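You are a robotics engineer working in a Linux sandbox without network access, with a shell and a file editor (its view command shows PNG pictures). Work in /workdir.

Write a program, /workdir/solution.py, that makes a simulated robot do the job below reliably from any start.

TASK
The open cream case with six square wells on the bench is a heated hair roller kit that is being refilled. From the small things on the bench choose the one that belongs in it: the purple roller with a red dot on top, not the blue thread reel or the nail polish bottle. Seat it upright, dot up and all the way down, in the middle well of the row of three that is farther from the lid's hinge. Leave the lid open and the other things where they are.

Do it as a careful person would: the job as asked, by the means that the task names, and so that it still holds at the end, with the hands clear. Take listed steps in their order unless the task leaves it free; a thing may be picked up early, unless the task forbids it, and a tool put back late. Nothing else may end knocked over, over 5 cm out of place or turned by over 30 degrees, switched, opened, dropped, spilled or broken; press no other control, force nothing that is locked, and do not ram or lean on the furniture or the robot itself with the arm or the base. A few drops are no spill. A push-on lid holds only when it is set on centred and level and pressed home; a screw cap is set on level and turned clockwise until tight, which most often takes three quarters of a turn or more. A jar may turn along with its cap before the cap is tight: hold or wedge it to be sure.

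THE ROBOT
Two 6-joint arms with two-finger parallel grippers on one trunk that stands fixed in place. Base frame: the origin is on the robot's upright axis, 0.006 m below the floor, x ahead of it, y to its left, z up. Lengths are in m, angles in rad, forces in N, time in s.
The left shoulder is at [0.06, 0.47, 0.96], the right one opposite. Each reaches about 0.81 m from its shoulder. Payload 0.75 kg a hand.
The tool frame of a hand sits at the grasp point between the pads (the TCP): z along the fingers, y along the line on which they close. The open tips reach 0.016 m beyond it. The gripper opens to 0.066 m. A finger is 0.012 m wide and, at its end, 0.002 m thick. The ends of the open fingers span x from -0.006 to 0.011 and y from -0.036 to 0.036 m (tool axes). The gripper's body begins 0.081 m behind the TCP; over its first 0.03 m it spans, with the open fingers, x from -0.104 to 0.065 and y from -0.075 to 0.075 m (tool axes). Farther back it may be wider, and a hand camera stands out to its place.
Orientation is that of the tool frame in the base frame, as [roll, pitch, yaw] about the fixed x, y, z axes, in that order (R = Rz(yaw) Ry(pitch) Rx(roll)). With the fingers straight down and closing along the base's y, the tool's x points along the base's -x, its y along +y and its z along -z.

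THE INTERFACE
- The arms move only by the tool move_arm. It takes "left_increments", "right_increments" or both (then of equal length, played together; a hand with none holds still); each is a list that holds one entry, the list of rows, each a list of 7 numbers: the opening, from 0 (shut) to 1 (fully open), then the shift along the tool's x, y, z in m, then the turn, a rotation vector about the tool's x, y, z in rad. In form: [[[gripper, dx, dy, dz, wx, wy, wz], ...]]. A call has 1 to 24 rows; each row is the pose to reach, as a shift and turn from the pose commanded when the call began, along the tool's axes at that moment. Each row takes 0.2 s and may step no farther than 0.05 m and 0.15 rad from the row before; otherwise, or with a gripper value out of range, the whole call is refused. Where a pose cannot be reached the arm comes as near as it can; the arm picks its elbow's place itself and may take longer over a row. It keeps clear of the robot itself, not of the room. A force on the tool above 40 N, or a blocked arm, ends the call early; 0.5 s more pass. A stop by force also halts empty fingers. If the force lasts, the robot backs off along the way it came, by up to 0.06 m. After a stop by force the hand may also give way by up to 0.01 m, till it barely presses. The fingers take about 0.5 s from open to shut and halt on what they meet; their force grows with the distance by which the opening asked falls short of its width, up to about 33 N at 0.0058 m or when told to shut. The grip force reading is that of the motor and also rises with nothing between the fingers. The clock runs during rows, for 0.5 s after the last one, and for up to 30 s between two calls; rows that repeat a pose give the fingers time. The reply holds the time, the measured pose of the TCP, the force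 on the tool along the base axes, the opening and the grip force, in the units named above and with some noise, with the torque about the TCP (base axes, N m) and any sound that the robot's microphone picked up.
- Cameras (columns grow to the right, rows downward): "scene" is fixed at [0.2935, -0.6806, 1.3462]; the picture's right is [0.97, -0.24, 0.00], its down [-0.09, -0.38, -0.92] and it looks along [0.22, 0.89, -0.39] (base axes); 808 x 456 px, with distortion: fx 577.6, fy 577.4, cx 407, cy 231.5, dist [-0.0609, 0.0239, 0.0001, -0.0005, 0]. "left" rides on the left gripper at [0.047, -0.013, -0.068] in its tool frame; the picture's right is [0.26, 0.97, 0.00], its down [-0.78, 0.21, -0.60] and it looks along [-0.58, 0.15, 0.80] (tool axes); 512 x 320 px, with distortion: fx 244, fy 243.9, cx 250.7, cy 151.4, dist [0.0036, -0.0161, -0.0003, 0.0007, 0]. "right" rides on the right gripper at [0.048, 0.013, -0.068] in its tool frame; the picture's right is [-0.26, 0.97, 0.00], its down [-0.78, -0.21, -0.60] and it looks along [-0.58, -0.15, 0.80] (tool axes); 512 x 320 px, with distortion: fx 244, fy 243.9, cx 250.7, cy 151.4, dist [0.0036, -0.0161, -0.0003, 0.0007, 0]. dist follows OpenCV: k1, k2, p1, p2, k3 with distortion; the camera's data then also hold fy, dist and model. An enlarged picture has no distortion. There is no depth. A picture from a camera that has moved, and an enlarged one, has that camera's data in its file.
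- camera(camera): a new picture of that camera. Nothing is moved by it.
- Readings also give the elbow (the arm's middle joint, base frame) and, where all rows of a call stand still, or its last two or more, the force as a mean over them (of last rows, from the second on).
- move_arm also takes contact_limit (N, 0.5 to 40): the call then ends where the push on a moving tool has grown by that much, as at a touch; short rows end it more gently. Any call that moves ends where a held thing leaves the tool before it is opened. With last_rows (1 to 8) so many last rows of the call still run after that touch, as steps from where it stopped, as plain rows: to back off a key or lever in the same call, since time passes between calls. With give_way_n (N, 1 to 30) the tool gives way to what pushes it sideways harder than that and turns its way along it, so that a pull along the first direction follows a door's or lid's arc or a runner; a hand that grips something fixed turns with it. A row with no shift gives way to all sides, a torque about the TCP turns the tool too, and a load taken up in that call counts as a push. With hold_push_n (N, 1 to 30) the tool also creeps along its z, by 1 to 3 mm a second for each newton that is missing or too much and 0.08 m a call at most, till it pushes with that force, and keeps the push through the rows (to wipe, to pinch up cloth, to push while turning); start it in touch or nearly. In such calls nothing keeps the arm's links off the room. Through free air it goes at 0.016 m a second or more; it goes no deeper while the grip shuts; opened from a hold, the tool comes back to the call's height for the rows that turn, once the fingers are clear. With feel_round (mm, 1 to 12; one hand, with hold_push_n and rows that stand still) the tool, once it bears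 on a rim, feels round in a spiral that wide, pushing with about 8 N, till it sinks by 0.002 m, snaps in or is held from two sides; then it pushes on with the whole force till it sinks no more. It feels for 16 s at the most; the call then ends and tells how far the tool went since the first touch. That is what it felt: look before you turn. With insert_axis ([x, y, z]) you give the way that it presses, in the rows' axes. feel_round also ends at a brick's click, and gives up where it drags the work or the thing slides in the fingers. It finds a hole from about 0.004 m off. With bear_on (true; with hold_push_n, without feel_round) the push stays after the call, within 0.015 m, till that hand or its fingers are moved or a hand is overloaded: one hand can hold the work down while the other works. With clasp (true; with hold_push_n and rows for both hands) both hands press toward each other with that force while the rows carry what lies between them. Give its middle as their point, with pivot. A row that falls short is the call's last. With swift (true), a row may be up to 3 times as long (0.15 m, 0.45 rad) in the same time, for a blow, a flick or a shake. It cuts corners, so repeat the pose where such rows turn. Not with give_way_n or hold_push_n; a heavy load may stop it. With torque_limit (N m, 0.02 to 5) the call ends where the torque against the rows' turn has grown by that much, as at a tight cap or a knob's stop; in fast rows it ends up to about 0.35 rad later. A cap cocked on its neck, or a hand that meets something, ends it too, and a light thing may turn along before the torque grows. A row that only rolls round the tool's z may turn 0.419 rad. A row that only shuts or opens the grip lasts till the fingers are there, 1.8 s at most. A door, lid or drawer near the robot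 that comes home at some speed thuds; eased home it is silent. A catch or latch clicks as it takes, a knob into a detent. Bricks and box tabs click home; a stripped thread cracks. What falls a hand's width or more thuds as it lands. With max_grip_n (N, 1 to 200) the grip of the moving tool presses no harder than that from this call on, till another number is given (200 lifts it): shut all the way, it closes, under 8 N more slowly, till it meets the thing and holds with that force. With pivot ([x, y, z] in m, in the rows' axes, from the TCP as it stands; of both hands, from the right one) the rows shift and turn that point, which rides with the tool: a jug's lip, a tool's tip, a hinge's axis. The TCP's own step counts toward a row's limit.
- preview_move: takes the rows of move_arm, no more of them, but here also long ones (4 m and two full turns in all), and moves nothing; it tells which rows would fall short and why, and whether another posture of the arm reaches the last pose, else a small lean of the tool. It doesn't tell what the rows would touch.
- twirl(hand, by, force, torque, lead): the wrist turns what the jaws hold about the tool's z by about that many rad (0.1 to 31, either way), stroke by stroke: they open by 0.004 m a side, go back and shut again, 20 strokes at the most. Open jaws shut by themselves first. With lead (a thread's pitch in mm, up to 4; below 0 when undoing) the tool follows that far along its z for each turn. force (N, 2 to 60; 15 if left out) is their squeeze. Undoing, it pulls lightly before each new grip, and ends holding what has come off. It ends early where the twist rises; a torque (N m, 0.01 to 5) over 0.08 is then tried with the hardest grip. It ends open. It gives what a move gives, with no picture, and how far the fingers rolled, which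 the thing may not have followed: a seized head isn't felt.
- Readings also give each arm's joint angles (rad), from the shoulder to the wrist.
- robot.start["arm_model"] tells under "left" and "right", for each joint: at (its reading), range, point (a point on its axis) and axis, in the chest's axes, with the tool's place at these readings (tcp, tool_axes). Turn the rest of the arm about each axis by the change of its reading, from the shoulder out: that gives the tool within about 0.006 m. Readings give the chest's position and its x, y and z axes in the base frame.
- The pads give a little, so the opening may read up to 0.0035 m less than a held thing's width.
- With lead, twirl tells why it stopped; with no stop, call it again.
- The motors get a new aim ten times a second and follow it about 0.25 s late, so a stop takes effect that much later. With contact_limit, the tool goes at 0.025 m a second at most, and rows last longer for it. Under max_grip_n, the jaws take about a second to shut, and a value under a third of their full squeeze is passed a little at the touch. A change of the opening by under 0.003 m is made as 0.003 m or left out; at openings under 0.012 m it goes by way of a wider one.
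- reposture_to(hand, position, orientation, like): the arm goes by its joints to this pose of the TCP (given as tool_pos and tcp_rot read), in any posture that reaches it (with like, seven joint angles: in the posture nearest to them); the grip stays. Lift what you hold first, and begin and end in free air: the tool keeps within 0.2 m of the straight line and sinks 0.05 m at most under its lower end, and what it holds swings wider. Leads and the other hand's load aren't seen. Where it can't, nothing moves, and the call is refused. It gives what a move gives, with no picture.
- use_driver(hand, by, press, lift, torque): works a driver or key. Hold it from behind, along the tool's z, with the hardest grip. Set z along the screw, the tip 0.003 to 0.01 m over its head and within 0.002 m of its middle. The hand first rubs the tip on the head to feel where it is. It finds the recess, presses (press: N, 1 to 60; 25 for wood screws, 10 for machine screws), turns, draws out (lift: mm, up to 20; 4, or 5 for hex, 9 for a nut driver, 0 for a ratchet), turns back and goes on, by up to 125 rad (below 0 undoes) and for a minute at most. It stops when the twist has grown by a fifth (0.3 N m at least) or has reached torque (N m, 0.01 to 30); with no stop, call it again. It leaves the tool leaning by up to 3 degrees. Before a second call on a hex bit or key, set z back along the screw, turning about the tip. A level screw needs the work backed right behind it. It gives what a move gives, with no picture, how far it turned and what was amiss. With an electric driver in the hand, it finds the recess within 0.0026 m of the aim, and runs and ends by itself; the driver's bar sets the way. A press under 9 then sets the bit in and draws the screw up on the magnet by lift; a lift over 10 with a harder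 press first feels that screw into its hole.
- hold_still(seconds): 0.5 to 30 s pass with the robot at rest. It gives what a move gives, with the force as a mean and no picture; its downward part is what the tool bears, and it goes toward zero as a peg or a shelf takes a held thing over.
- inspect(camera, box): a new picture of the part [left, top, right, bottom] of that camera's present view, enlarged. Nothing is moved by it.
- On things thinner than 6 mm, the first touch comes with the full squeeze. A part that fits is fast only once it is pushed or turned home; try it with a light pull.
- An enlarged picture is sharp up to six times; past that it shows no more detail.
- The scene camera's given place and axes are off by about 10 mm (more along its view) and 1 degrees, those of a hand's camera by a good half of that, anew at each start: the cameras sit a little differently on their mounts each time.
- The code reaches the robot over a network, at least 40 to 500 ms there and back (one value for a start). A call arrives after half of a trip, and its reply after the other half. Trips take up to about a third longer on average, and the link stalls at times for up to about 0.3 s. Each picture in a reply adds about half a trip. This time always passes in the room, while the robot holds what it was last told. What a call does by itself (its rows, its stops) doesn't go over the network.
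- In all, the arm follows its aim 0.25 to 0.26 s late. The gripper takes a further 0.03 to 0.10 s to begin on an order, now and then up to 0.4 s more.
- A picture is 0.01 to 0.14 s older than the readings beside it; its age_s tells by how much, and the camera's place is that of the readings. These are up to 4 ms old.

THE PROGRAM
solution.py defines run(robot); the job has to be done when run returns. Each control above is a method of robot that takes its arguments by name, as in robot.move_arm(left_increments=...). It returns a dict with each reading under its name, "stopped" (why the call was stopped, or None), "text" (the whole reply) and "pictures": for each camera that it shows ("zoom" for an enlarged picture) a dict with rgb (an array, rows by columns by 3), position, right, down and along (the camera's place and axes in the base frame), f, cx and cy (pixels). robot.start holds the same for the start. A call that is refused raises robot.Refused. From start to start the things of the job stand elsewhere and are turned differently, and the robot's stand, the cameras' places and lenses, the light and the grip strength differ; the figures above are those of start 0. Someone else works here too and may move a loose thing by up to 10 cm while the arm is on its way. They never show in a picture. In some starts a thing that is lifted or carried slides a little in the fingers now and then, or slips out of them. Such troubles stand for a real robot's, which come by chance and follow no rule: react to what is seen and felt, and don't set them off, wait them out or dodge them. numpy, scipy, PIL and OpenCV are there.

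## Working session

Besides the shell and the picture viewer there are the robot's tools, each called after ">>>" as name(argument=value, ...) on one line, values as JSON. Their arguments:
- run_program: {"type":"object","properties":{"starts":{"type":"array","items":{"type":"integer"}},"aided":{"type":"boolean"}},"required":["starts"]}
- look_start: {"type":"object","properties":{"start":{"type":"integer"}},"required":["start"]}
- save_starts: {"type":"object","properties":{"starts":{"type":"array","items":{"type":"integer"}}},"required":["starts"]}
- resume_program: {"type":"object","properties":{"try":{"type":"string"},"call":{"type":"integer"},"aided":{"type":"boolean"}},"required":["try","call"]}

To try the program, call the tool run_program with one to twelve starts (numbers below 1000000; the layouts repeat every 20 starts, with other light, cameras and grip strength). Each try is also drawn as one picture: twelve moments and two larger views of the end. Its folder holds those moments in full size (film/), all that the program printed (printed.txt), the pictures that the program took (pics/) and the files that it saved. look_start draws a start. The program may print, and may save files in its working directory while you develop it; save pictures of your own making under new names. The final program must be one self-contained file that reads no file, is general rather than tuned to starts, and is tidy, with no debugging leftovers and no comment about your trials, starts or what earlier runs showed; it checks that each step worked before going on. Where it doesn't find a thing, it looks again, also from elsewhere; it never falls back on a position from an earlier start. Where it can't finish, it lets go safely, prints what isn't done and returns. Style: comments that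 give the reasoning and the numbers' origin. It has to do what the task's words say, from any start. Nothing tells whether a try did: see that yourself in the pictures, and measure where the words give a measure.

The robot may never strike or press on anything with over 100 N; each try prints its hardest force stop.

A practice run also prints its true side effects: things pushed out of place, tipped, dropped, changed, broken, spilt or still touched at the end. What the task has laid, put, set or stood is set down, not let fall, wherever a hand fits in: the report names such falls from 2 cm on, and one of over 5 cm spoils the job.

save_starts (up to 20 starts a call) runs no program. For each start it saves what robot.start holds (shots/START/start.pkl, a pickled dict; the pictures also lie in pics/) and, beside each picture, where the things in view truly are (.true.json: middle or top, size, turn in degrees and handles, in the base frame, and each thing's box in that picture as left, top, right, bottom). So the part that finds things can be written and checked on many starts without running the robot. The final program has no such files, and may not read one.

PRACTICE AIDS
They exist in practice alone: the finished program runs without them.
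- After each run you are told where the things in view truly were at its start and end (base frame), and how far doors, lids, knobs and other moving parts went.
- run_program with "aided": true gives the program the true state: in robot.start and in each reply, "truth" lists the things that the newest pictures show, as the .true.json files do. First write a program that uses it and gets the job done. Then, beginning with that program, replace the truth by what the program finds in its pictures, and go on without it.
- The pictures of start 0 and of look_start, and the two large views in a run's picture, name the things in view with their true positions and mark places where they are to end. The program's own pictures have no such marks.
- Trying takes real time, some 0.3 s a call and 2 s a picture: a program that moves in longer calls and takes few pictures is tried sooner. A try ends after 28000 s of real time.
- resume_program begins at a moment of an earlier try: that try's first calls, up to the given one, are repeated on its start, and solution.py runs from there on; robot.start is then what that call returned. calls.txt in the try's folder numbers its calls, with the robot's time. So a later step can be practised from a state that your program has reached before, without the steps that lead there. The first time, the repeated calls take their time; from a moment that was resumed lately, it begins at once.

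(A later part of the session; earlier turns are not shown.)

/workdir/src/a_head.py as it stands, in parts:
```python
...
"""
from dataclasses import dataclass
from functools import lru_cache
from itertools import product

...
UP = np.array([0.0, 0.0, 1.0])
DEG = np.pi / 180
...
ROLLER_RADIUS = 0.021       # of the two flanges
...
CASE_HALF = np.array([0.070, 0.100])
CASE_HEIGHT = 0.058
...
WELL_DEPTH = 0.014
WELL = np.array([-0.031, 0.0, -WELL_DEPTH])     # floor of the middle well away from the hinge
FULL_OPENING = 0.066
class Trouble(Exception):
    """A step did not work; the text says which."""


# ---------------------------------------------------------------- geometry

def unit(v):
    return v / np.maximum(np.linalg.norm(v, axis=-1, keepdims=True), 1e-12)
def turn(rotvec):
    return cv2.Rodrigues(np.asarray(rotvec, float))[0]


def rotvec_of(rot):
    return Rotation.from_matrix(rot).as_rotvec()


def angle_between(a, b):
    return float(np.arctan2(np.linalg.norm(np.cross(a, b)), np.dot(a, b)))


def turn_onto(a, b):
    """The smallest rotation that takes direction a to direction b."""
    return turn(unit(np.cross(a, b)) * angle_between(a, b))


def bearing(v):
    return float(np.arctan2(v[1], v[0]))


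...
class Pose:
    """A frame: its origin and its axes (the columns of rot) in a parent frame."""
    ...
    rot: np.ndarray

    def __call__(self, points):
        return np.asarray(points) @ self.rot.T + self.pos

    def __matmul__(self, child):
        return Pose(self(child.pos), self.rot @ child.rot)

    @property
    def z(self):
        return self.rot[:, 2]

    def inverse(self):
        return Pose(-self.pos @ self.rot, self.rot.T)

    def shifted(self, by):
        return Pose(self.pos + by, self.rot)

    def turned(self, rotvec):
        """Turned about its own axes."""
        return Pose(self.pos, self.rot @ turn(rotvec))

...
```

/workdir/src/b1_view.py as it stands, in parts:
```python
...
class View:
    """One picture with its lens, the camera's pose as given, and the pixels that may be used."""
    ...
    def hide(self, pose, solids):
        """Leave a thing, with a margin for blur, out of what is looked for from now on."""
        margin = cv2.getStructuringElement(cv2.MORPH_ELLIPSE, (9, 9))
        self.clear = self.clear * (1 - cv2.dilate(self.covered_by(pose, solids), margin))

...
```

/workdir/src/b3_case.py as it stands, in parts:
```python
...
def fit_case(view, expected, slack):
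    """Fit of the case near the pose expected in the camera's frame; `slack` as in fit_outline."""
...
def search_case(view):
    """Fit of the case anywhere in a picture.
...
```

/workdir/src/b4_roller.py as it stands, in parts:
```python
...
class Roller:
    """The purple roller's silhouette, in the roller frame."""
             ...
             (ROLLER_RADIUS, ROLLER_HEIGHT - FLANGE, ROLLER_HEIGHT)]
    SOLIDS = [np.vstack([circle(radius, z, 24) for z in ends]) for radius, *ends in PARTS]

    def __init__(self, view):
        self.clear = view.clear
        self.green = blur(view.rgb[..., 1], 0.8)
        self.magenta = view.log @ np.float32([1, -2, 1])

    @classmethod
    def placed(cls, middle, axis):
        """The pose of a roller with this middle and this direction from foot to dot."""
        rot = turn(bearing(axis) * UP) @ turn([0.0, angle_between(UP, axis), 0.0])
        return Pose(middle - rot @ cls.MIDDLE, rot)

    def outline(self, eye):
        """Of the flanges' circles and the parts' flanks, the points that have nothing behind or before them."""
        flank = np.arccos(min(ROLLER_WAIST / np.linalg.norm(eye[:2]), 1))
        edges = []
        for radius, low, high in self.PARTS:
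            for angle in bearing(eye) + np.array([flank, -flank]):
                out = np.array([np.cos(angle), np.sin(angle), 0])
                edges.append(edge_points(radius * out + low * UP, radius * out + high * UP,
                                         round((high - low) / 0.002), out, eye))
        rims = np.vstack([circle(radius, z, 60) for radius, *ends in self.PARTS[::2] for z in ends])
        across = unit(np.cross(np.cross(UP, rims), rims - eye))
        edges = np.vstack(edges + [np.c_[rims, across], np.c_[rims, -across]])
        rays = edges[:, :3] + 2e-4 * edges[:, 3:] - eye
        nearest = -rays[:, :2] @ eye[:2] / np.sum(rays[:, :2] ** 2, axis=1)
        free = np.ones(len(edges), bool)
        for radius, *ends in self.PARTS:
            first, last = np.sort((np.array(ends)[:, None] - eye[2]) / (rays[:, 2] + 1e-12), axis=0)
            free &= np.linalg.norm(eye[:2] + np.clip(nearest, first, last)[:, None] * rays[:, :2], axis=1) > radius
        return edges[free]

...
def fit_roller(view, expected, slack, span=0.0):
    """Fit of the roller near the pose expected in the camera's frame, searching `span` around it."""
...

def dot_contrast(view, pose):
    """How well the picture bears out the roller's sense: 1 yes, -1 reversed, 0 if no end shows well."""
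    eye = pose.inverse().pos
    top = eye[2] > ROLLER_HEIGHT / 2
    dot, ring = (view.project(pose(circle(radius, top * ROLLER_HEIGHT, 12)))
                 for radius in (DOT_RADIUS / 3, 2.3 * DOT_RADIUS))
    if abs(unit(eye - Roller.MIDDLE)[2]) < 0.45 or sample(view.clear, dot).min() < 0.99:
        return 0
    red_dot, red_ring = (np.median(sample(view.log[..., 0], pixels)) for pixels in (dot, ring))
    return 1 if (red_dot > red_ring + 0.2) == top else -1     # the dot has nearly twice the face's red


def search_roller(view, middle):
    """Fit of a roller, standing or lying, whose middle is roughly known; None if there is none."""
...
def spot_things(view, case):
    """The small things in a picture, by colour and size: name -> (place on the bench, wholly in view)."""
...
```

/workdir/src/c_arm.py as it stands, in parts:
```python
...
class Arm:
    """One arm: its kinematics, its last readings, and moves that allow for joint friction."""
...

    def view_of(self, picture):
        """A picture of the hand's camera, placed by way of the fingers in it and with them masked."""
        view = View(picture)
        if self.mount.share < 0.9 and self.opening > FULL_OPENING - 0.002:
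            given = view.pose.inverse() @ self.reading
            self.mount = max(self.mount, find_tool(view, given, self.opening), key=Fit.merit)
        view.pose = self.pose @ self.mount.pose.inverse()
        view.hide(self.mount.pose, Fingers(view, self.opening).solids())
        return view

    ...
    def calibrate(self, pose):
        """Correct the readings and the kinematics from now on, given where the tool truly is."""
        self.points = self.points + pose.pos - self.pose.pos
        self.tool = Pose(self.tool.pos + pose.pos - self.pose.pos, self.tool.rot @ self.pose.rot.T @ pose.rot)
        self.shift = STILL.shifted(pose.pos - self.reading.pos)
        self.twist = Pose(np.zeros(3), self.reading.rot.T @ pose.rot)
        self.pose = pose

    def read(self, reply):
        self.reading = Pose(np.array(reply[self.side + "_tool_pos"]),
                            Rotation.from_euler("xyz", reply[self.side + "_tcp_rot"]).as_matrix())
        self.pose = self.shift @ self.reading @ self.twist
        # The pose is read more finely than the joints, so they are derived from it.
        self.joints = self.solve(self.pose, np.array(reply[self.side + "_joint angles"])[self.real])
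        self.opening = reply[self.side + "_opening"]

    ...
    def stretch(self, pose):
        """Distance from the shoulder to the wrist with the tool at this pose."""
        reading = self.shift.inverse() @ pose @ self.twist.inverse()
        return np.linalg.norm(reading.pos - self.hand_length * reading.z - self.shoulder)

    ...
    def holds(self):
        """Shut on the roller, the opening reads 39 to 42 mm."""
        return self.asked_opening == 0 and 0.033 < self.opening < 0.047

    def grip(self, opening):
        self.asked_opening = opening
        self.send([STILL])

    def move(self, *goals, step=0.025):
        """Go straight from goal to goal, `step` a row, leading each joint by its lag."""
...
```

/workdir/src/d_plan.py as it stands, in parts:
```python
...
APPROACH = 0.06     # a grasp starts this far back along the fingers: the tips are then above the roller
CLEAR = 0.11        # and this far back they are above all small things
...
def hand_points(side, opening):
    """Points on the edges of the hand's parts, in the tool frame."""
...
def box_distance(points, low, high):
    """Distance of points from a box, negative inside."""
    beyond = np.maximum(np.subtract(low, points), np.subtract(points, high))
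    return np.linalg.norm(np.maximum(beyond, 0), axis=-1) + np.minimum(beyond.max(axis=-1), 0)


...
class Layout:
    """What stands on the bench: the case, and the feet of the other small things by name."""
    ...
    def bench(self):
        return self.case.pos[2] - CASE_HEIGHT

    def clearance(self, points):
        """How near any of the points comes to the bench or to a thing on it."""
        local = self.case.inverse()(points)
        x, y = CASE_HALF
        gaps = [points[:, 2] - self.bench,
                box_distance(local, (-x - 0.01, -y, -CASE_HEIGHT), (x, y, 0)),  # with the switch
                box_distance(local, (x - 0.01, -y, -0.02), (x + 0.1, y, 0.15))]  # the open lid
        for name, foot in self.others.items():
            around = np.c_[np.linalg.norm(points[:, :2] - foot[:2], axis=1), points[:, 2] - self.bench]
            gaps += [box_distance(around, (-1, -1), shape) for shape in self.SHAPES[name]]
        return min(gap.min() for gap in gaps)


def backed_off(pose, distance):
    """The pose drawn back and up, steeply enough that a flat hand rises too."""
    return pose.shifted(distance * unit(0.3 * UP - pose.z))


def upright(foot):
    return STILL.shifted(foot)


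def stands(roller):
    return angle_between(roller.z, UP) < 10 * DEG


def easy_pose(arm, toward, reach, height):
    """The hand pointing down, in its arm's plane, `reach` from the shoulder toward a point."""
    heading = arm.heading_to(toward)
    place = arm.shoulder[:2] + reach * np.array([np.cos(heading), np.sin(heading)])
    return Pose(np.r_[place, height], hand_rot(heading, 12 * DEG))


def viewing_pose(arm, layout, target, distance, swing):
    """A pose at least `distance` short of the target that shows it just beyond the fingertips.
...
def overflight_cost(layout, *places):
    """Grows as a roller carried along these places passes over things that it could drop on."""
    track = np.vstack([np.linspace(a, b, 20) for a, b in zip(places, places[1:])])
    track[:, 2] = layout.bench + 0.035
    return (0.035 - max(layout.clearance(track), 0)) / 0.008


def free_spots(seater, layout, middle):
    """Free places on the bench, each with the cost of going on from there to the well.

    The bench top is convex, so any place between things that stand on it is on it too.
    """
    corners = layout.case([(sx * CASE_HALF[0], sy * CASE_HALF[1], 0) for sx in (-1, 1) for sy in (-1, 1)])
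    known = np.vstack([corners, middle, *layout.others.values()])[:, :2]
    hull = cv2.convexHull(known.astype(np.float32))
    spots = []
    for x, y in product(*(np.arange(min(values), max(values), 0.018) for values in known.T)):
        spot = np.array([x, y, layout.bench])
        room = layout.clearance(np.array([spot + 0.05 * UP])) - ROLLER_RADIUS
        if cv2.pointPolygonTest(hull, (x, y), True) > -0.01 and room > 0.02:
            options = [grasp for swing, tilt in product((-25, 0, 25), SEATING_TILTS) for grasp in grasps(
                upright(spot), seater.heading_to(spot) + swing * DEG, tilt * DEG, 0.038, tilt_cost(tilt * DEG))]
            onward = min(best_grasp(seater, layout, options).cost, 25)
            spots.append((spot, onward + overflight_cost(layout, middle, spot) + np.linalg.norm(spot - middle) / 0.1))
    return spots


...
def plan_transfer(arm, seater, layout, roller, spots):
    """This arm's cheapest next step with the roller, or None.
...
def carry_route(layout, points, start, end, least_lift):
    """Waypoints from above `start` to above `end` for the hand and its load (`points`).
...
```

```bash
cd /workdir && python - <<'E'
p='/workdir/src/d_plan.py'; s=open(p).read()
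old=s[s.index("    def clearance(self"):s.index("def backed_off")]
new='''    def gaps(self, points):
        """How near any of the points comes to each thing on the bench."""
        local = self.case.inverse()(points)
        x, y = CASE_HALF
        gaps = {"case": box_distance(local, (-x - 0.01, -y, -CASE_HEIGHT), (x, y, 0)).min(),    # with its switch
                "lid": box_distance(local, (x - 0.01, -y, -0.02), (x + 0.1, y, 0.15)).min()}
        for name, foot in self.others.items():
            around = np.c_[np.linalg.norm(points[:, :2] - foot[:2], axis=1), points[:, 2] - self.bench]
            gaps[name] = min(box_distance(around, (-1, -1), shape).min() for shape in self.SHAPES[name])
        return gaps

    def clearance(self, points):
        """How near any of the points comes to the bench or to anything on it."""
        return min(points[:, 2].min() - self.bench, *self.gaps(points).values())


'''
s=s.replace(old,new)
s=s.replace("""    return (0.035 - max(layout.clearance(track), 0)) / 0.008
""","""    return sum((6 if name in layout.others else 2) * np.clip(1 - gap / 0.035, 0, 1)
               for name, gap in layout.gaps(track).items())
""")
s=s.replace("""            spots.append((spot, onward + overflight_cost(layout, middle, spot) + np.linalg.norm(spot - middle) / 0.1))
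""","""            way = overflight_cost(layout, middle, spot, layout.case(WELL)) + np.linalg.norm(spot - middle) / 0.1
            spots.append((spot, onward + way))
""")
open(p,'w').write(s)
E
cat > src/e_job.py <<'E'
# ---------------------------------------------------------------- the job

def levelled(case):
    return Pose(case.pos, turn(bearing(case.rot[:, 0]) * UP))


def same_case(one, other):
    """Two sightings may differ by what a hand's misread direction, up to 6 degrees, does to each."""
    distance, angle = one.gap(other)
    return distance < 0.045 and angle < 15 * DEG


def hand_twist(sightings):
    """How a hand is turned from its reading, from pairs of (tool pose, case as seen from there).

    With the right turn the case is level in all sightings, and at one place.
    """
    def misfit(twist):
        cases = [tool.turned(twist) @ tool.inverse() @ case for tool, case in sightings]
        return np.hstack([twist / (3 * DEG)] + [case.z[:2] / DEG for case in cases]
                         + [(case.pos - cases[-1].pos) / 0.004 for case in cases])

    return least_squares(misfit, np.zeros(3)).x


def is_seated(roller):
    """For a roller in the case frame. It has 7 mm of play; on a divider it would be 14 mm up or lean by 19 degrees."""
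    off = roller.pos - WELL
    return np.abs(off[:2]).max() < 0.012 and abs(off[2]) < 0.006 and stands(roller)


class Job:
    GOOD_CASE = 0.65    # a right fit has 0.75 to 0.95 of its outline on edges, a wrong one under 0.6

    def __init__(self, robot):
        self.robot = robot
        self.arms = [Arm(robot, side) for side in ("left", "right")]
        self.arm = self.arms[0]     # the one at work
        self.seater = None          # the one nearer to the case
        self.layout = None
        self.roller_place = None    # where the roller was last seen or left
        self.seen_close = set()     # the small things that a hand's camera has seen whole
        self.calibrated = set()

    # ---- looking

    def nearest_arm(self, place):
        return min(self.arms, key=lambda arm: np.linalg.norm(place - arm.shoulder))

    def withdraw(self, arm):
        pose = easy_pose(arm, self.layout.case.pos, 0.3, self.layout.bench + 0.22)
        if np.linalg.norm(arm.pose.pos - self.layout.case.pos) < np.linalg.norm(pose.pos - self.layout.case.pos) - 0.02 \
                or np.linalg.norm((arm.pose.pos - arm.shoulder)[:2]) > 0.4:
            arm.move(pose)

    def view(self, arm, target, distance, swing=0.0):
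        """Bring a hand's camera to a target, with the other arm out of the way; None if it cannot get there."""
        pose = viewing_pose(arm, self.layout, target, distance, swing)
        if pose is None:
            return None
        self.withdraw(self.arms[arm is self.arms[0]])
        self.arm = arm
        arm.asked_opening = FULL_OPENING
        arm.move(pose)
        return arm.look()

    def note_others(self, view):
        """Keep the places of the reel and the bottle, which the hands must stay clear of."""
        for name, (place, whole) in spot_things(view, self.layout.case).items():
            if name != "roller" and whole and np.linalg.norm(place - view.pose.pos) < 0.4:
                self.layout.others[name] = place
                self.seen_close.add(name)

    def first_glimpses(self):
        """Pictures to look for the case in: from where the hands are, then turning each arm across the front."""
        for arm in self.arms:
            yield arm, arm.look()
        for side, arm in product((0.0, 0.5, -0.5), self.arms):
            arm.move(easy_pose(arm, np.array([0.5, side, 0.0]), 0.33, arm.shoulder[2] + 0.125))
            yield arm, arm.look()

    def survey_case(self):
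        """Find the case, and by two views of it that agree, how the seating hand is misread."""
        for arm, view in self.first_glimpses():
            fit = search_case(view)
            case = view.pose @ fit.pose
            seater = self.nearest_arm(case.pos)
            sightings = [(arm.pose, case)] if arm is seater and fit.share > self.GOOD_CASE else []
            for distance, swing in ((0.19, 0), (0.27, 20), (0.19, -20)):
                if fit.share < 0.5:
                    break
                self.layout = Layout(levelled(case), self.layout.others if self.layout else {})
                view = self.view(seater, case.pos, distance, swing * DEG)
                if view is None:
                    continue
                fit = search_case(view)
                if fit.share > self.GOOD_CASE:
                    case = view.pose @ fit.pose
                    sightings = [seen for seen in sightings if same_case(seen[1], case)] + [(seater.pose, case)]
                if len(sightings) > 1:
                    seater.calibrate(seater.pose.turned(hand_twist(sightings)))
                    view.pose = seater.camera
                    self.seater, self.layout.case = seater, levelled(view.pose @ fit.pose)
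                    self.calibrated.add(seater)
                    self.note_others(view)
                    return
        raise Trouble("the case was not found")

    def ready(self, arm):
        """Before the second arm works, match its readings to the first one's by a look at the case."""
        if arm not in self.calibrated:
            self.calibrated.add(arm)
            view = self.view(arm, self.layout.case.pos, 0.19)
            fit = view and search_case(view)
            if fit and fit.share > self.GOOD_CASE and same_case(view.pose @ fit.pose, self.layout.case):
                view.pose = self.layout.case @ fit.pose.inverse()
                arm.calibrate(view.pose @ arm.mount.pose)
                self.note_others(view)
        return arm

    def places_to_look(self, name):
        """Where a small thing may be: where the scene camera shows it, then all over the bench near the case."""
        if name == "roller" and self.roller_place is not None:
            yield self.roller_place
        for hands_away in (False, True):
            for arm in self.arms if hands_away else ():
                self.withdraw(arm)
            seen = spot_things(View(self.robot.camera(camera="scene")["pictures"]["scene"]), self.layout.case)
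            if name in seen:
                yield seen[name][0]
        inward = -np.sign(self.layout.case.inverse()(self.seater.shoulder)[1])
        for x, y in ((-0.16, 0.18), (-0.02, 0.2), (-0.16, 0.0), (-0.1, 0.35), (0.08, 0.3), (-0.2, -0.15), (0, 0)):
            yield self.layout.case((x, inward * y, -CASE_HEIGHT))

    def locate_others(self):
        for name in Layout.SHAPES:
            for place in islice(self.places_to_look(name), 0 if name in self.seen_close else 4):
                view = self.view(self.ready(self.nearest_arm(place)), place + 0.03 * UP, 0.16)
                if view:
                    self.note_others(view)
                if name in self.seen_close:
                    break

    def see_roller(self, arm, place):
        """The roller's pose from a close look near a place, or None if it is not there."""
        for swing in (0, 0, 35, -35, 60):
            view = self.view(self.ready(arm), place + 0.03 * UP, 0.16, swing * DEG)
            seen = spot_things(view, self.layout.case) if view else {}
            if "roller" not in seen:
                return None
            aimed_at, place = place, seen["roller"][0]
            fit = search_roller(view, place + 0.027 * UP)
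            sense = dot_sense(view, fit.pose) if fit else 0
            if sense:
                view.hide(fit.pose, Roller.SOLIDS)
                self.note_others(view)
                roller = view.pose @ fit.pose
                middle, axis = roller(Roller.MIDDLE), sense * roller.z
                if abs(axis[2]) > np.cos(10 * DEG):
                    axis = np.sign(axis[2]) * UP
                if np.linalg.norm(place - aimed_at) < 0.08:
                    self.roller_place = middle - Roller.MIDDLE
                    return Roller.placed(middle, axis)
        return None

    def locate_roller(self):
        """The roller's pose, as the hand then at work sees it."""
        for place in self.places_to_look("roller"):
            # Up to 0.7 m the seating arm can take the roller itself.
            near = np.linalg.norm((place - self.seater.shoulder)[:2]) < 0.7
            roller = self.see_roller(self.seater if near else self.nearest_arm(place), place)
            if roller:
                return roller
        raise Trouble("the roller was not found")

    def seated(self):
        """Whether one picture from above shows the roller, dot up, at the bottom of its well."""
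        for swing in (0, 20):
            view = self.view(self.seater, self.layout.case.pos, 0.19, swing * DEG)
            case = view.pose.inverse() @ self.layout.case
            roller = fit_roller(view, case @ upright(WELL), (0.02, 15 * DEG), 0.018)
            dot_up = dot_sense(view, roller.pose) > 0
            view.hide(roller.pose, Roller.SOLIDS)
            case = fit_case(view, case, (0.008, 2 * DEG))
            if roller.share > 0.55 and case.share > self.GOOD_CASE:
                return dot_up and is_seated(case.pose.inverse() @ roller.pose)
        return False

    # ---- handling

    def held_roller(self, view, hold):
        """The roller in the tool frame, looked at anew, since it may slide in the fingers."""
        if not self.arm.holds():
            raise Trouble("the roller is not in the fingers")
        mount = self.arm.mount.pose
        fit = fit_roller(view, mount @ hold, (0.01, 3 * DEG), 0.012)
        return mount.inverse() @ fit.pose if fit.share > 0.4 else hold

    def pick(self, take, roller):
        """Take the roller, correcting by pictures on the way in; returns its pose in the tool frame."""
        arm, goal = self.arm, take.pose
        arm.asked_opening = take.opening
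        arm.move(backed_off(goal, CLEAR), backed_off(goal, APPROACH))
        for look in range(5):
            view = arm.look()
            fit = fit_roller(view, view.pose.inverse() @ roller, (0.02, 3 * DEG), 0.018)
            shift = (view.pose @ fit.pose)(Roller.MIDDLE) - roller(Roller.MIDDLE)
            if fit.share < 0.4 or fit.seen < 0.25 or np.linalg.norm(shift) > 0.018:
                raise Trouble("the roller is no longer where it was")
            goal, roller = goal.shifted(shift), view.pose @ fit.pose
            if arm.pose.gap(goal)[0] < 0.002 + 0.001 * look:
                arm.grip(0.0)
                return self.held_roller(arm.look(), goal.inverse() @ roller)
            arm.move(*([backed_off(goal, 0.7 * APPROACH)] if look == 0 else []), goal, step=0.012)
        raise Trouble("the fingers did not get round the roller")

    def carry(self, hold, end, least_lift):
        """Carry the roller to above the tool pose `end`."""
        arm = self.arm
        if stands(arm.pose @ hold):
            points = np.vstack([hand_points(arm.side, 2 * ROLLER_RADIUS), *map(hold, Roller.SOLIDS)])
            arm.move(*carry_route(self.layout, points, arm.pose, end, least_lift))
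        else:   # a wide turn needs room, and goes by the unrolled wrist to stay within its range
            between = easy_pose(arm, end.pos, 0.52, self.layout.bench + 0.15)
            arm.move(backed_off(arm.pose, CLEAR), between, backed_off(end, CLEAR), end.shifted(least_lift * UP))

    def release(self, opening):
        self.arm.grip(opening)
        self.arm.move(backed_off(self.arm.pose, APPROACH), backed_off(self.arm.pose, CLEAR), step=0.015)

    def set_down(self, hold, put, surface):
        """Lower the roller till it rests on the surface. The arm is soft, so aiming 2 mm deeper does no harm."""
        arm = self.arm
        for _ in range(5):
            hold = self.held_roller(arm.look(), hold)
            gap = Roller.lowest(arm.pose @ hold) - surface
            if gap < 0.001:
                self.roller_place = (arm.pose @ hold)(Roller.MIDDLE) - Roller.MIDDLE
                return
            arm.move(Pose(np.r_[put.pos[:2], arm.pose.pos[2] - gap - 0.002], put.rot), step=0.008)
        raise Trouble("the roller did not come down on the bench")

    def seat(self, hold):
        """Steer the roller's foot to above the well, into it, and onto its floor, by roller and case in one picture."""
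        arm, case = self.arm, self.layout.case
        for look in range(12):
            view = arm.look()
            hold = self.held_roller(view, hold)
            view.hide(arm.mount.pose @ hold, Roller.SOLIDS)
            fit = fit_case(view, view.pose.inverse() @ case, (0.006, 1.5 * DEG))
            if fit.share > 0.55:    # the hand's shadow dulls the edges
                case = view.pose @ fit.pose
            elif look == 0:
                raise CaseLost("the well is not where it was")
            roller = arm.pose @ hold
            x, y, height = case.inverse()(roller.pos) - WELL
            # Each look allows a little more of the 6.5 mm of play, in case friction keeps the arm from settling.
            centred = max(abs(x), abs(y)) < min(0.002 + 0.0004 * look, 0.004)
            inside = height < WELL_DEPTH - 0.004 and max(abs(x), abs(y)) < 0.01
            if inside and height < 0.001 + 0.0002 * look:
                return
            aim = -0.002 if inside else 0.004 if centred and look > 0 else WELL_DEPTH + 0.008
            rot = turn_onto(roller.z, case.z) if look == 0 else np.eye(3)
            goal = Pose(case(WELL + aim * UP), rot @ roller.rot) @ hold.inverse()
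            rise = goal.pos[2] - arm.pose.pos[2]
            arm.move(*([arm.pose.shifted(rise * UP)] if rise > 0.005 else []), goal, step=0.008)
        raise Trouble("the roller did not go down into the well")

    def choose_transfer(self, patience):
        """Find the roller and plan its next trip, which the hand that makes it must have seen itself."""
        roller = self.locate_roller()
        for may_switch in (True, False):
            spots = free_spots(self.seater, self.layout, roller(Roller.MIDDLE))
            plans = [plan_transfer(arm, self.seater, self.layout, roller, spots)
                     for arm in (self.arms if may_switch else [self.arm])]
            plan = min(filter(None, plans), key=lambda plan: plan.cost - patience * plan.seats, default=None)
            if plan is None:
                raise Trouble("no hand can get at the roller")
            if plan.arm is self.arm:
                return plan, roller
            roller = self.see_roller(plan.arm, self.roller_place)
            if roller is None:
                raise Trouble("the roller is no longer where it was")

    def transfer(self, plan, roller):
        hold = self.pick(plan.take, roller)
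        taken_at = self.arm.pose
        # The roller's foot gives the bench's height best, unless it stood on something.
        surface = Roller.lowest(taken_at @ hold)
        try:
            if plan.seats:
                self.carry(hold, plan.put.pose, WELL_DEPTH + 0.017)
                self.seat(hold)
                self.roller_place = self.layout.case(WELL)
            else:
                self.carry(hold, plan.put.pose, 0.02)
                self.set_down(hold, plan.put.pose, min(surface, self.layout.bench + 0.003))
        except Trouble:
            self.roller_place = np.r_[self.arm.pose.pos[:2], self.layout.bench]
            if self.arm.holds():
                self.carry(hold, taken_at, 0.02)
                self.set_down(hold, taken_at, surface)
            raise
        self.release(plan.put.opening)

    def stand_back(self):
        """After trouble: free the working hand and raise it above the things on the bench."""
        arm = self.arm
        if arm.holds():
            arm.grip(0.056)
        if self.layout and arm.pose.pos[2] < self.layout.bench + 0.14:
            arm.move(backed_off(arm.pose, 0.08), step=0.015)

    def do(self):
        """Work until the roller is seen seated; returns None then, or else the last trouble."""
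        trouble, trips = CaseLost("the case was not found"), 0
        for _ in range(14):
            try:
                if trouble:
                    self.stand_back()
                if isinstance(trouble, CaseLost) or self.seater is None:
                    self.survey_case()
                    self.locate_others()
                trouble = None
                plan, roller = self.choose_transfer(4 * trips)
                if not is_seated(self.layout.case.inverse() @ roller):
                    self.transfer(plan, roller)
                    trips += 1
                if plan.seats and self.seated():
                    self.withdraw(self.seater)
                    return None
            except (Trouble, self.robot.Refused) as error:
                print(f"Starting over: {error}.")
                trouble = error
        return trouble or "the roller did not end in its well"


def run(robot):
    job = Job(robot)
    trouble = job.do()
    if trouble:
        with suppress(Trouble, robot.Refused):
            job.stand_back()
        print(f"Not done: the roller is not seated in its well ({trouble}).")
    else:
        print("The roller is seated in the front middle well.")
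E
python - <<'E'
import re
p='/workdir/src/a_head.py'; s=open(p).read()
s=s.replace("import product","import islice, product").replace("from dataclasses","from contextlib import suppress\nfrom dataclasses")
s=s.replace('''the text says which."""
''','''the text says which."""


class CaseLost(Trouble):
    """The case has to be looked for anew."""
'''); open(p,'w').write(s)
p='/workdir/src/b4_roller.py'; s=open(p).read()
s=s.replace("def dot_contrast","def dot_sense").replace('''    def outline(self, eye):''','''    @classmethod
    def lowest(cls, pose):
        return pose(np.vstack(cls.SOLIDS))[:, 2].min()

    def outline(self, eye):'''); open(p,'w').write(s)
p='/workdir/src/c_arm.py'; s=open(p).read()
s=s.replace("view.pose = self.pose @ self.mount.pose.inverse()","view.pose = self.camera").replace('''    def view_of''','''    @property
    def camera(self):
        return self.pose @ self.mount.pose.inverse()

    def view_of'''); open(p,'w').write(s)
E
cat > dev/trace.py <<'E'

# ---- development tracing (not part of the final program)
import pickle as _pk, time as _tm, traceback as _tb
_LOG=[]; _TXT=[]; _JOB=[]
np.set_printoptions(linewidth=200,suppress=True,precision=1)
def _say(*a): _TXT.append(' '.join(' '.join(map(str,a)).split()))
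def _wrap(owner,name,after):
    f=owner[name] if isinstance(owner,dict) else getattr(owner,name)
    def g(*a,**k):
        _D.append(name)
        try: r=f(*a,**k)
        except Trouble as e: _say('!',name,e); raise
        finally: _D.pop()
        after(r,*a,**k); return r
    if isinstance(owner,dict): owner[name]=g
    else: setattr(owner,name,g)
_D=[]
def _P(p): return (p.pos,p.rot)
def _vo(v,arm,pic):
    _LOG.append(dict(tag='/'.join(_D),cam=arm.side,pic=pic,pose=_P(v.pose),mount=_P(arm.mount.pose),opening=arm.opening,fits=[])); v.n=len(_LOG)-1
def _ft(kind):
    def h(f,v,*a):
        if _D and _D[-1].startswith('search'): return
        if f is None: _say('#%d'%v.n,kind,'None'); return
        _LOG[v.n]['fits'].append((kind,_P(f.pose),f.share)); w=v.pose@f.pose; x=''
        if kind=='case' and _LOG[v.n]['fits'][0][0]=='roller': r=f.pose.inverse()@Pose(*_LOG[v.n]['fits'][0][1]); x='OFF %s %s'%((r.pos-WELL)*1000,r.z[:2]/DEG)
        _say('#%d'%v.n,_D[-1:],kind,'%.2f %.2f'%(f.share,f.seen),w.pos*1000,w.z[:2]/DEG,x)
    return h
def _mv(r,arm,*g,**k): _say(' move',arm.side[0],(g[-1].pos*1000).astype(int),'t%d'%(angle_between(-UP,g[-1].z)/DEG),'s%d'%(arm.stretch(g[-1])*1000),'err',(arm.pose.pos-g[-1].pos)*1000)
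_wrap(Arm,'view_of',_vo); _wrap(Arm,'move',_mv)
_wrap(Arm,'calibrate',lambda r,a,p:_say('CAL',a.side,a.shift.pos*1000,rotvec_of(a.twist.rot)/DEG,'mount %.2f'%a.mount.share))
_wrap(Arm,'grip',lambda r,a,o:_say('GRIP',a.side,o,a.opening))
for _n in('search_case','fit_case','search_roller','fit_roller'): _wrap(globals(),_n,_ft(_n.split('_')[1]))
_wrap(globals(),'spot_things',lambda r,v,c:_say('#%s'%getattr(v,'n','scene'),'spot',*['%s%s%s'%(n,(p[:2]*1000).astype(int),'' if w else '?') for n,(p,w) in r.items()]))
for _n in('pick','seat','set_down','carry','seated','see_roller','survey_case','ready'): _wrap(Job,_n,lambda *a,**k:None)
_wrap(Job,'choose_transfer',lambda r,j,*a:_say('PLAN',r[0].arm.side,'seats' if r[0].seats else 'bench','%.1f+%.1f'%(r[0].take.cost,r[0].put.cost),'t%d'%(angle_between(-UP,r[0].take.pose.z)/DEG),r[0].take.opening,(r[0].put.pose.pos*1000).astype(int),{n:(p[:2]*1000).astype(int).tolist() for n,p in j.layout.others.items()}))
_run=run
def run(robot):
    try: _run(robot)
    finally:
        _pk.dump(_LOG,open('log.pkl','wb')); open('trace.txt','w').write('\n'.join(_TXT)+'\n')
E
cat > build.sh <<'E'
#!/bin/sh
cd /workdir; cat src/*.py > solution.py
[ "$1" = final ] || cat dev/trace.py >> solution.py
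python -c "import solution"; rm -rf __pycache__
E
chmod +x build.sh; ./build.sh; cd dev; python plantest.py | cut -c1-120 | head -12
```

```text
0 r  [sw-4 t40 h46 o66 s472 c2.2] -> [-135  -42] [sw0 t40 h46 o56 s548 c9.1] [None, 11.3] lift 60 0.2 0.7 0.3s
1 r  [sw-24 t20 h38 o66 s503 c0.6] -> [-141 -167] [sw20 t20 h38 o66 s504 c8.6] [11.8, 9.3] lift 20 0.5 1.1 0.0s
2 r  [sw-1 t35 h38 o66 s537 c0.1] -> [ -53 -207] [sw0 t35 h38 o66 s448 c9.4] [None, 9.5] lift 20 0.7 0.5 0.0s
3 l SEAT [sw25 t40 h46 o56 s544 c7.9] -> [-31   0] [sw0 t40 h90 o66 s492 c0.8] [8.7, 15.6] lift 75 0.4 1.3 0.0s
4 r  [sw-3 t40 h38 o66 s512 c0.3] -> [-123  -41] [sw-20 t40 h38 o66 s555 c10.9] [None, 11.1] lift 84 0.3 0.5 0.5s
5 r  [sw3 t55 h38 o66 s562 c2.3] -> [-133  -23] [sw0 t55 h38 o66 s522 c9.5] [None, 11.8] lift 60 0.4 0.4 0.7s
6 l SEAT [sw-21 t25 h46 o66 s529 c1.1] -> [-31   0] [sw0 t25 h90 o66 s508 c0.7] [1.8, 11.9] lift 75 0.5 1.2 0.0s
7 l SEAT [sw-29 t40 h46 o66 s562 c5.3] -> [-31   0] [sw0 t40 h90 o66 s470 c0.8] [6.1, 8.5] lift 75 0.5 1.2 0.0s
8 r  [sw-4 t40 h38 o66 s515 c0.3] -> [-135  -29] [sw0 t40 h38 o56 s548 c8.9] [35.9, 9.2] lift 85 0.5 0.7 0.4s
9 r  [sw-1 t35 h46 o66 s539 c0.8] -> [-141  -57] [sw0 t35 h46 o66 s540 c8.6] [16.5, 9.4] lift 60 0.4 0.8 0.3s
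10 r  [sw-4 t40 h38 o66 s550 c0.3] -> [-139  -41] [sw0 t40 h38 o66 s495 c8.8] [None, 9.1] lift 85 0.5 0.3 0.7s
11 r  [sw6 t55 h46 o66 s563 c3.4] -> [-138  -40] [sw0 t55 h46 o66 s450 c11.7] [None, 15.0] lift 84 0.4 0.4 0.6s
```

>>> run_program(starts=[2,6])

```text
start 2: the program ran to its end; ended at 80 s after 57 calls; force stops 0; side effects: none; picture: runs/006_start2/film.png
truly, at the start (base frame, m): hair roller middle [0.615, -0.139, 0.873], turned 8.0 degrees; roller set front middle well top [0.505, 0.104, 0.885], turned -91.0 degrees; lid middle [0.37, -0.113, 0.891], turned 179.0 degrees; nail polish bottle middle [0.37, -0.113, 0.858], turned 179.0 degrees; thread reel middle [0.373, -0.003, 0.861], turned 179.0 degrees; shoe duster middle [0.495, -0.252, 0.844], its own corners [[0.625, -0.181, 0.846], [0.368, -0.183, 0.844], [0.365, -0.315, 0.844], [0.622, -0.313, 0.846]], 100% lying open; roller set switch middle [0.461, 0.045, 0.867], turned to -0.0 degrees (shut 0.0, open 16.0); heated roller set middle [0.535, 0.104, 0.87], turned -91.0 degrees; polishing brush middle [0.56, 0.318, 0.966], turned to 0.0 degrees (shut 0.0, open 360.0); heated roller set lid middle [0.654, 0.101, 0.974], turned to 89.5 degrees (shut 0.0, open 100.0); shoe polisher switch middle [0.486, 0.445, 0.941], turned to -0.0 degrees (shut 0.0, open 16.0); locker four door middle [0.547, -0.173, 1.424], turned to 0.0 degrees (shut 0.0, open 88.0); locker three door middle [0.553, 0.087, 1.424], turned to 0.0 degrees (shut 0.0, open 88.0)
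truly, at the end (base frame, m): hair roller middle [0.505, 0.102, 0.917], turned 42.0 degrees; roller set front middle well top [0.505, 0.104, 0.885], turned -91.0 degrees; lid middle [0.37, -0.113, 0.891], turned 179.0 degrees; nail polish bottle middle [0.37, -0.113, 0.858], turned 179.0 degrees; shoe polisher switch middle [0.486, 0.445, 0.941], turned to -0.0 degrees (shut 0.0, open 16.0); polishing brush middle [0.56, 0.318, 0.966], turned to 0.0 degrees (shut 0.0, open 360.0); shoe duster middle [0.495, -0.252, 0.844], its own corners [[0.625, -0.181, 0.846], [0.368, -0.183, 0.844], [0.365, -0.315, 0.844], [0.622, -0.313, 0.846]], 100% lying open; thread reel middle [0.373, -0.003, 0.861], turned 179.0 degrees; shoe polisher middle [0.562, 0.388, 0.957], turned -91.0 degrees; roller set switch middle [0.461, 0.045, 0.867], turned to -0.0 degrees (shut 0.0, open 16.0); heated roller set middle [0.535, 0.104, 0.87], turned -91.0 degrees; heated roller set lid middle [0.654, 0.101, 0.974], turned to 89.5 degrees (shut 0.0, open 100.0)
truly, parts that move: roller set switch turns from 0 (shut) to 16 (open) degrees: -0 at the start, -0 to -0 on the way, -0 at the end; polishing brush turns from 0 (shut) to 360 (open) degrees: 0 at the start, 0 to 0 on the way, 0 at the end; heated roller set lid turns from 0 (shut) to 100 (open) degrees: 89.5 at the start, 89.5 to 89.5 on the way, 89.5 at the end; shoe polisher switch turns from 0 (shut) to 16 (open) degrees: -0 at the start, -0 to -0 on the way, -0 at the end; locker four door turns from 0 (shut) to 88 (open) degrees: 0 at the start, 0 to 0 on the way, 0 at the end; locker three door turns from 0 (shut) to 88 (open) degrees: 0 at the start, 0 to 0 on the way, 0 at the end; locker two door turns from 0 (shut) to 88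 (open) degrees: 0 at the start, 0 to 0 on the way, 0 at the end; valet bench left top drawer slides from 0 (shut) to 320 (open) mm: 0 at the start, 0 to 0 on the way, 0 at the end
The roller is seated in the front middle well.

start 6: the program ran to its end; ended at 61 s after 39 calls; force stops 0; side effects: none; picture: runs/006_start6/film.png
truly, at the start (base frame, m): hair roller middle [0.449, 0.021, 0.882], turned 90.0 degrees; roller set front middle well top [0.558, 0.202, 0.894], turned -85.0 degrees; lid middle [0.45, -0.029, 0.901], turned -175.0 degrees; polishing brush middle [0.588, 0.421, 0.975], turned to 0.0 degrees (shut 0.0, open 360.0); nail polish bottle middle [0.45, -0.029, 0.867], turned -175.0 degrees; roller set switch middle [0.522, 0.138, 0.876], turned to -0.0 degrees (shut 0.0, open 16.0); thread reel middle [0.44, 0.08, 0.87], turned -175.0 degrees; heated roller set middle [0.589, 0.205, 0.879], turned -85.0 degrees; shoe polisher middle [0.581, 0.491, 0.967], turned -85.0 degrees; heated roller set lid middle [0.706, 0.216, 0.983], turned to 89.0 degrees (shut 0.0, open 100.0); shoe duster middle [0.59, -0.153, 0.853], its own corners [[0.712, -0.067, 0.855], [0.457, -0.099, 0.853], [0.469, -0.231, 0.854], [0.724, -0.198, 0.855]], 100% lying open; locker three door middle [0.608, 0.191, 1.434], turned to 0.0 degrees (shut 0.0, open 88.0)
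truly, at the end (base frame, m): hair roller middle [0.561, 0.203, 0.926], turned 163.0 degrees; roller set front middle well top [0.558, 0.202, 0.894], turned -85.0 degrees; polishing brush middle [0.588, 0.421, 0.975], turned to 0.0 degrees (shut 0.0, open 360.0); shoe polisher switch middle [0.499, 0.538, 0.95], turned to -0.0 degrees (shut 0.0, open 16.0); roller set switch middle [0.522, 0.138, 0.876], turned to -0.0 degrees (shut 0.0, open 16.0); lid middle [0.45, -0.029, 0.901], turned -175.0 degrees; thread reel middle [0.44, 0.08, 0.87], turned -175.0 degrees; shoe polisher middle [0.581, 0.491, 0.967], turned -85.0 degrees; heated roller set middle [0.589, 0.205, 0.879], turned -85.0 degrees; nail polish bottle middle [0.45, -0.029, 0.867], turned -175.0 degrees; heated roller set lid middle [0.706, 0.216, 0.983], turned to 89.0 degrees (shut 0.0, open 100.0); shoe duster middle [0.59, -0.153, 0.853], its own corners [[0.712, -0.067, 0.855], [0.457, -0.099, 0.853], [0.469, -0.231, 0.854], [0.724, -0.198, 0.855]], 100% lying open
truly, parts that move: polishing brush turns from 0 (shut) to 360 (open) degrees: 0 at the start, 0 to 0 on the way, 0 at the end; roller set switch turns from 0 (shut) to 16 (open) degrees: -0 at the start, -0 to -0 on the way, -0 at the end; heated roller set lid turns from 0 (shut) to 100 (open) degrees: 89 at the start, 89 to 89 on the way, 89 at the end; locker three door turns from 0 (shut) to 88 (open) degrees: 0 at the start, 0 to 0 on the way, 0 at the end; valet bench right door turns from 0 (shut) to 100 (open) degrees: 0 at the start, 0 to 0 on the way, 0 at the end; locker two door turns from 0 (shut) to 88 (open) degrees: 0 at the start, 0 to 0 on the way, 0 at the end; shoe polisher switch turns from 0 (shut) to 16 (open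) degrees: -0 at the start, -0 to -0 on the way, -0 at the end
The roller is seated in the front middle well.
```

```bash
cd /workdir && cat runs/006_start2/trace.txt | cut -c1-150
```

```text
#2 ['survey_case'] case 0.85 0.87 [543.2 97.1 902.7] [-2.1 -0.6]
move r [ 254 -241 1064] t11 s396 err [ 0. -1.2 0.8]
move l [ 429 149 1045] t5 s550 err [ 1.9 -0.3 -4.3]
#3 ['survey_case'] case 0.94 0.86 [537.4 103.6 898. ] [-1.2 -1.1]
CAL left [0. 0. 0.] [ 0.7 1.4 -2.7] mount 0.97
#3 spot reel[368 0] bottle[ 370 -108]? roller[ 617 -127]?
#scene spot reel[183 203]? bottle[ 417 -168] roller[ 684 -206]
move l [ 298 288 1056] t11 s386 err [-1.6 2.1 2. ]
move r [409 0 985] t25 s541 err [-0.5 -2. -8.9]
#4 ['ready'] case 0.60 1.00 [545.2 154.2 895.3] [ 2.7 -2. ]
move r [ 322 -217 986] t5 s413 err [0.6 2.2 3.4]
#5 spot bottle[ 373 -101] roller[ 612 -157]
#scene spot reel[415 -48] bottle[ 417 -168] roller[ 687 -210]
move r [ 564 -235 966] t15 s542 err [-2.4 1.4 -6.5]
#6 spot roller[ 638 -135]?
#6 roller None
move r [ 520 -176 966] t15 s532 err [ 2.7 -0.7 -3.8]
#7 spot roller[ 616 -142]
#7 ['see_roller'] roller 0.96 1.00 [ 610. -141.9 839.9] [ 2.8 -3.6]
#7 spot
PLAN right bench 0.0+8.7 t29 0.066 [475 -90 881] {'reel': [368, 0], 'bottle': [373, -101]}
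move r [ 590 -156 939] t29 s538 err [-0.9 0. 3.8]
#8 ['pick'] roller 0.98 0.72 [ 611.9 -139.5 840.5] [ 1.9 -4.5]
move r [ 611 -142 884] t29 s550 err [-1. 1.7 0.1]
#9 ['pick'] roller 0.96 0.82 [ 612.6 -143.5 840.8] [ 2.9 -4. ]
move r [ 613 -146 884] t29 s549 err [1.4 1.4 0.4]
#10 ['pick'] roller 0.95 0.87 [ 613.2 -143. 841.6] [ 2.4 -4.3]
GRIP right 0.0 0.0416
#11 ['pick'] roller 0.98 0.65 [ 613.1 -143. 841.6] [ 2.7 -4.2]
move r [475 -90 905] t29 s477 err [-0.8 -1.3 -6.3]
#12 ['set_down'] roller 0.94 0.67 [472.7 -90.7 855.3] [ 3.5 -3.2]
move r [475 -90 883] t29 s472 err [0.2 0.5 6. ]
#13 ['set_down'] roller 0.93 0.66 [473.9 -88.9 845.3] [ 3.3 -3.1]
move r [475 -90 883] t29 s472 err [0.5 1.3 2.5]
#14 ['set_down'] roller 0.93 0.66 [474.3 -88. 841.9] [ 3.2 -3.4]
GRIP right 0.066 0.0656
move r [ 444 -119 984] t30 s462 err [ 0.6 -0.5 -3.8]
move r [ 250 -238 1056] t11 s390 err [-1.1 -2.3 4.7]
move l [378 0 961] t20 s529 err [-0.8 1. -7. ]
#15 spot roller[477 -84]
#15 ['see_roller'] roller 0.87 1.00 [474.5 -81.6 834.8] [ 1.5 -2.5]
#15 spot
PLAN left seats 2.2+0.8 t40 0.066 [502 110 932] {'reel': [368, 0], 'bottle': [373, -101]}
move l [458 -54 937] t40 s542 err [ 0.5 -2.6 -0.7]
#16 ['pick'] roller 0.95 0.70 [472.8 -84.2 835.5] [ 0.3 -1.2]
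move l [471 -82 887] t40 s563 err [-0.7 -0.2 -0.3]
#17 ['pick'] roller 0.85 0.91 [472.1 -84. 837.2] [ 0.6 -1.9]
GRIP left 0.0 0.04
#18 ['pick'] roller 0.89 0.70 [472.1 -83.8 837.5] [ 1.1 -2.1]
move l [502 110 963] t40 s464 err [ 1.4 0.8 -2.5]
#19 ['seat'] roller 0.89 0.72 [504.7 111.3 911.3] [ 2.3 -1.9]
#19 ['seat'] case 0.72 0.38 [534.8 102.5 895.4] [ 0.2 -0.4] OFF [ 0.6 8. 29.8] [ 2.2 -1.4]
move l [500 104 953] t42 s455 err [-0.5 1.2 1.4]
#20 ['seat'] roller 0.89 0.74 [503.6 104.2 904.9] [ 0.4 -0.4]
#20 ['seat'] case 0.79 0.38 [531.1 100.3 896.5] [ 0.6 -1.5] OFF [ 3.3 3.1 22. ] [-0.3 1.1]
move l [497 103 954] t42 s454 err [-1.5 0.3 -2.6]
#21 ['seat'] roller 0.89 0.70 [498.2 101.9 902.3] [ 0.3 -0.3]
#21 ['seat'] case 0.80 0.38 [532. 101. 896.1] [ 0.7 -1.1] OFF [-2.9 -0.2 19.8] [-0.4 0.8]
move l [498 103 954] t42 s454 err [-0.9 1.3 -0.5]
#22 ['seat'] roller 0.89 0.72 [500.5 103.3 904. ] [ 0.1 -0.5]
#22 ['seat'] case 0.83 0.39 [531.1 100.4 896.8] [ 0.7 -1.6] OFF [ 0.3 2.1 20.8] [-0.6 1.1]
move l [497 103 937] t42 s448 err [ 0.2 -1.4 0.4]
#23 ['seat'] roller 0.83 0.71 [499.4 100.7 887.6] [ 0.1 -0.1]
#23 ['seat'] case 0.67 0.37 [531.1 100.3 896.7] [ 0.7 -1.2] OFF [-0.6 -1.2 4.6] [-0.6 1.1]
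move l [497 102 930] t42 s447 err [ 0.4 -1.2 2.7]
#24 ['seat'] roller 0.88 0.72 [501.2 100.4 883.7] [-0.2 -0.2]
#24 ['seat'] case 0.64 0.35 [532. 101. 896.3] [ 0.6 -1. ] OFF [ 0.4 -2.3 1.1] [-0.8 0.8]
GRIP left 0.066 0.066
move l [ 451 140 1022] t42 s426 err [-1.3 0.6 -0.4]
move l [ 420 159 1037] t5 s531 err [ 1.1 -0.1 0.6]
#25 ['seated'] roller 0.82 1.00 [505.7 106.2 879.5] [ 0.2 -1.4]
#25 ['seated'] case 0.89 0.78 [535.7 108.2 894.4] [ 0.1 -1. ] OFF [ 1.1 -3. -1. ] [ 0.1 -0.4]
move l [ 298 288 1056] t11 s386 err [-0.5 1.6 4.2]
```

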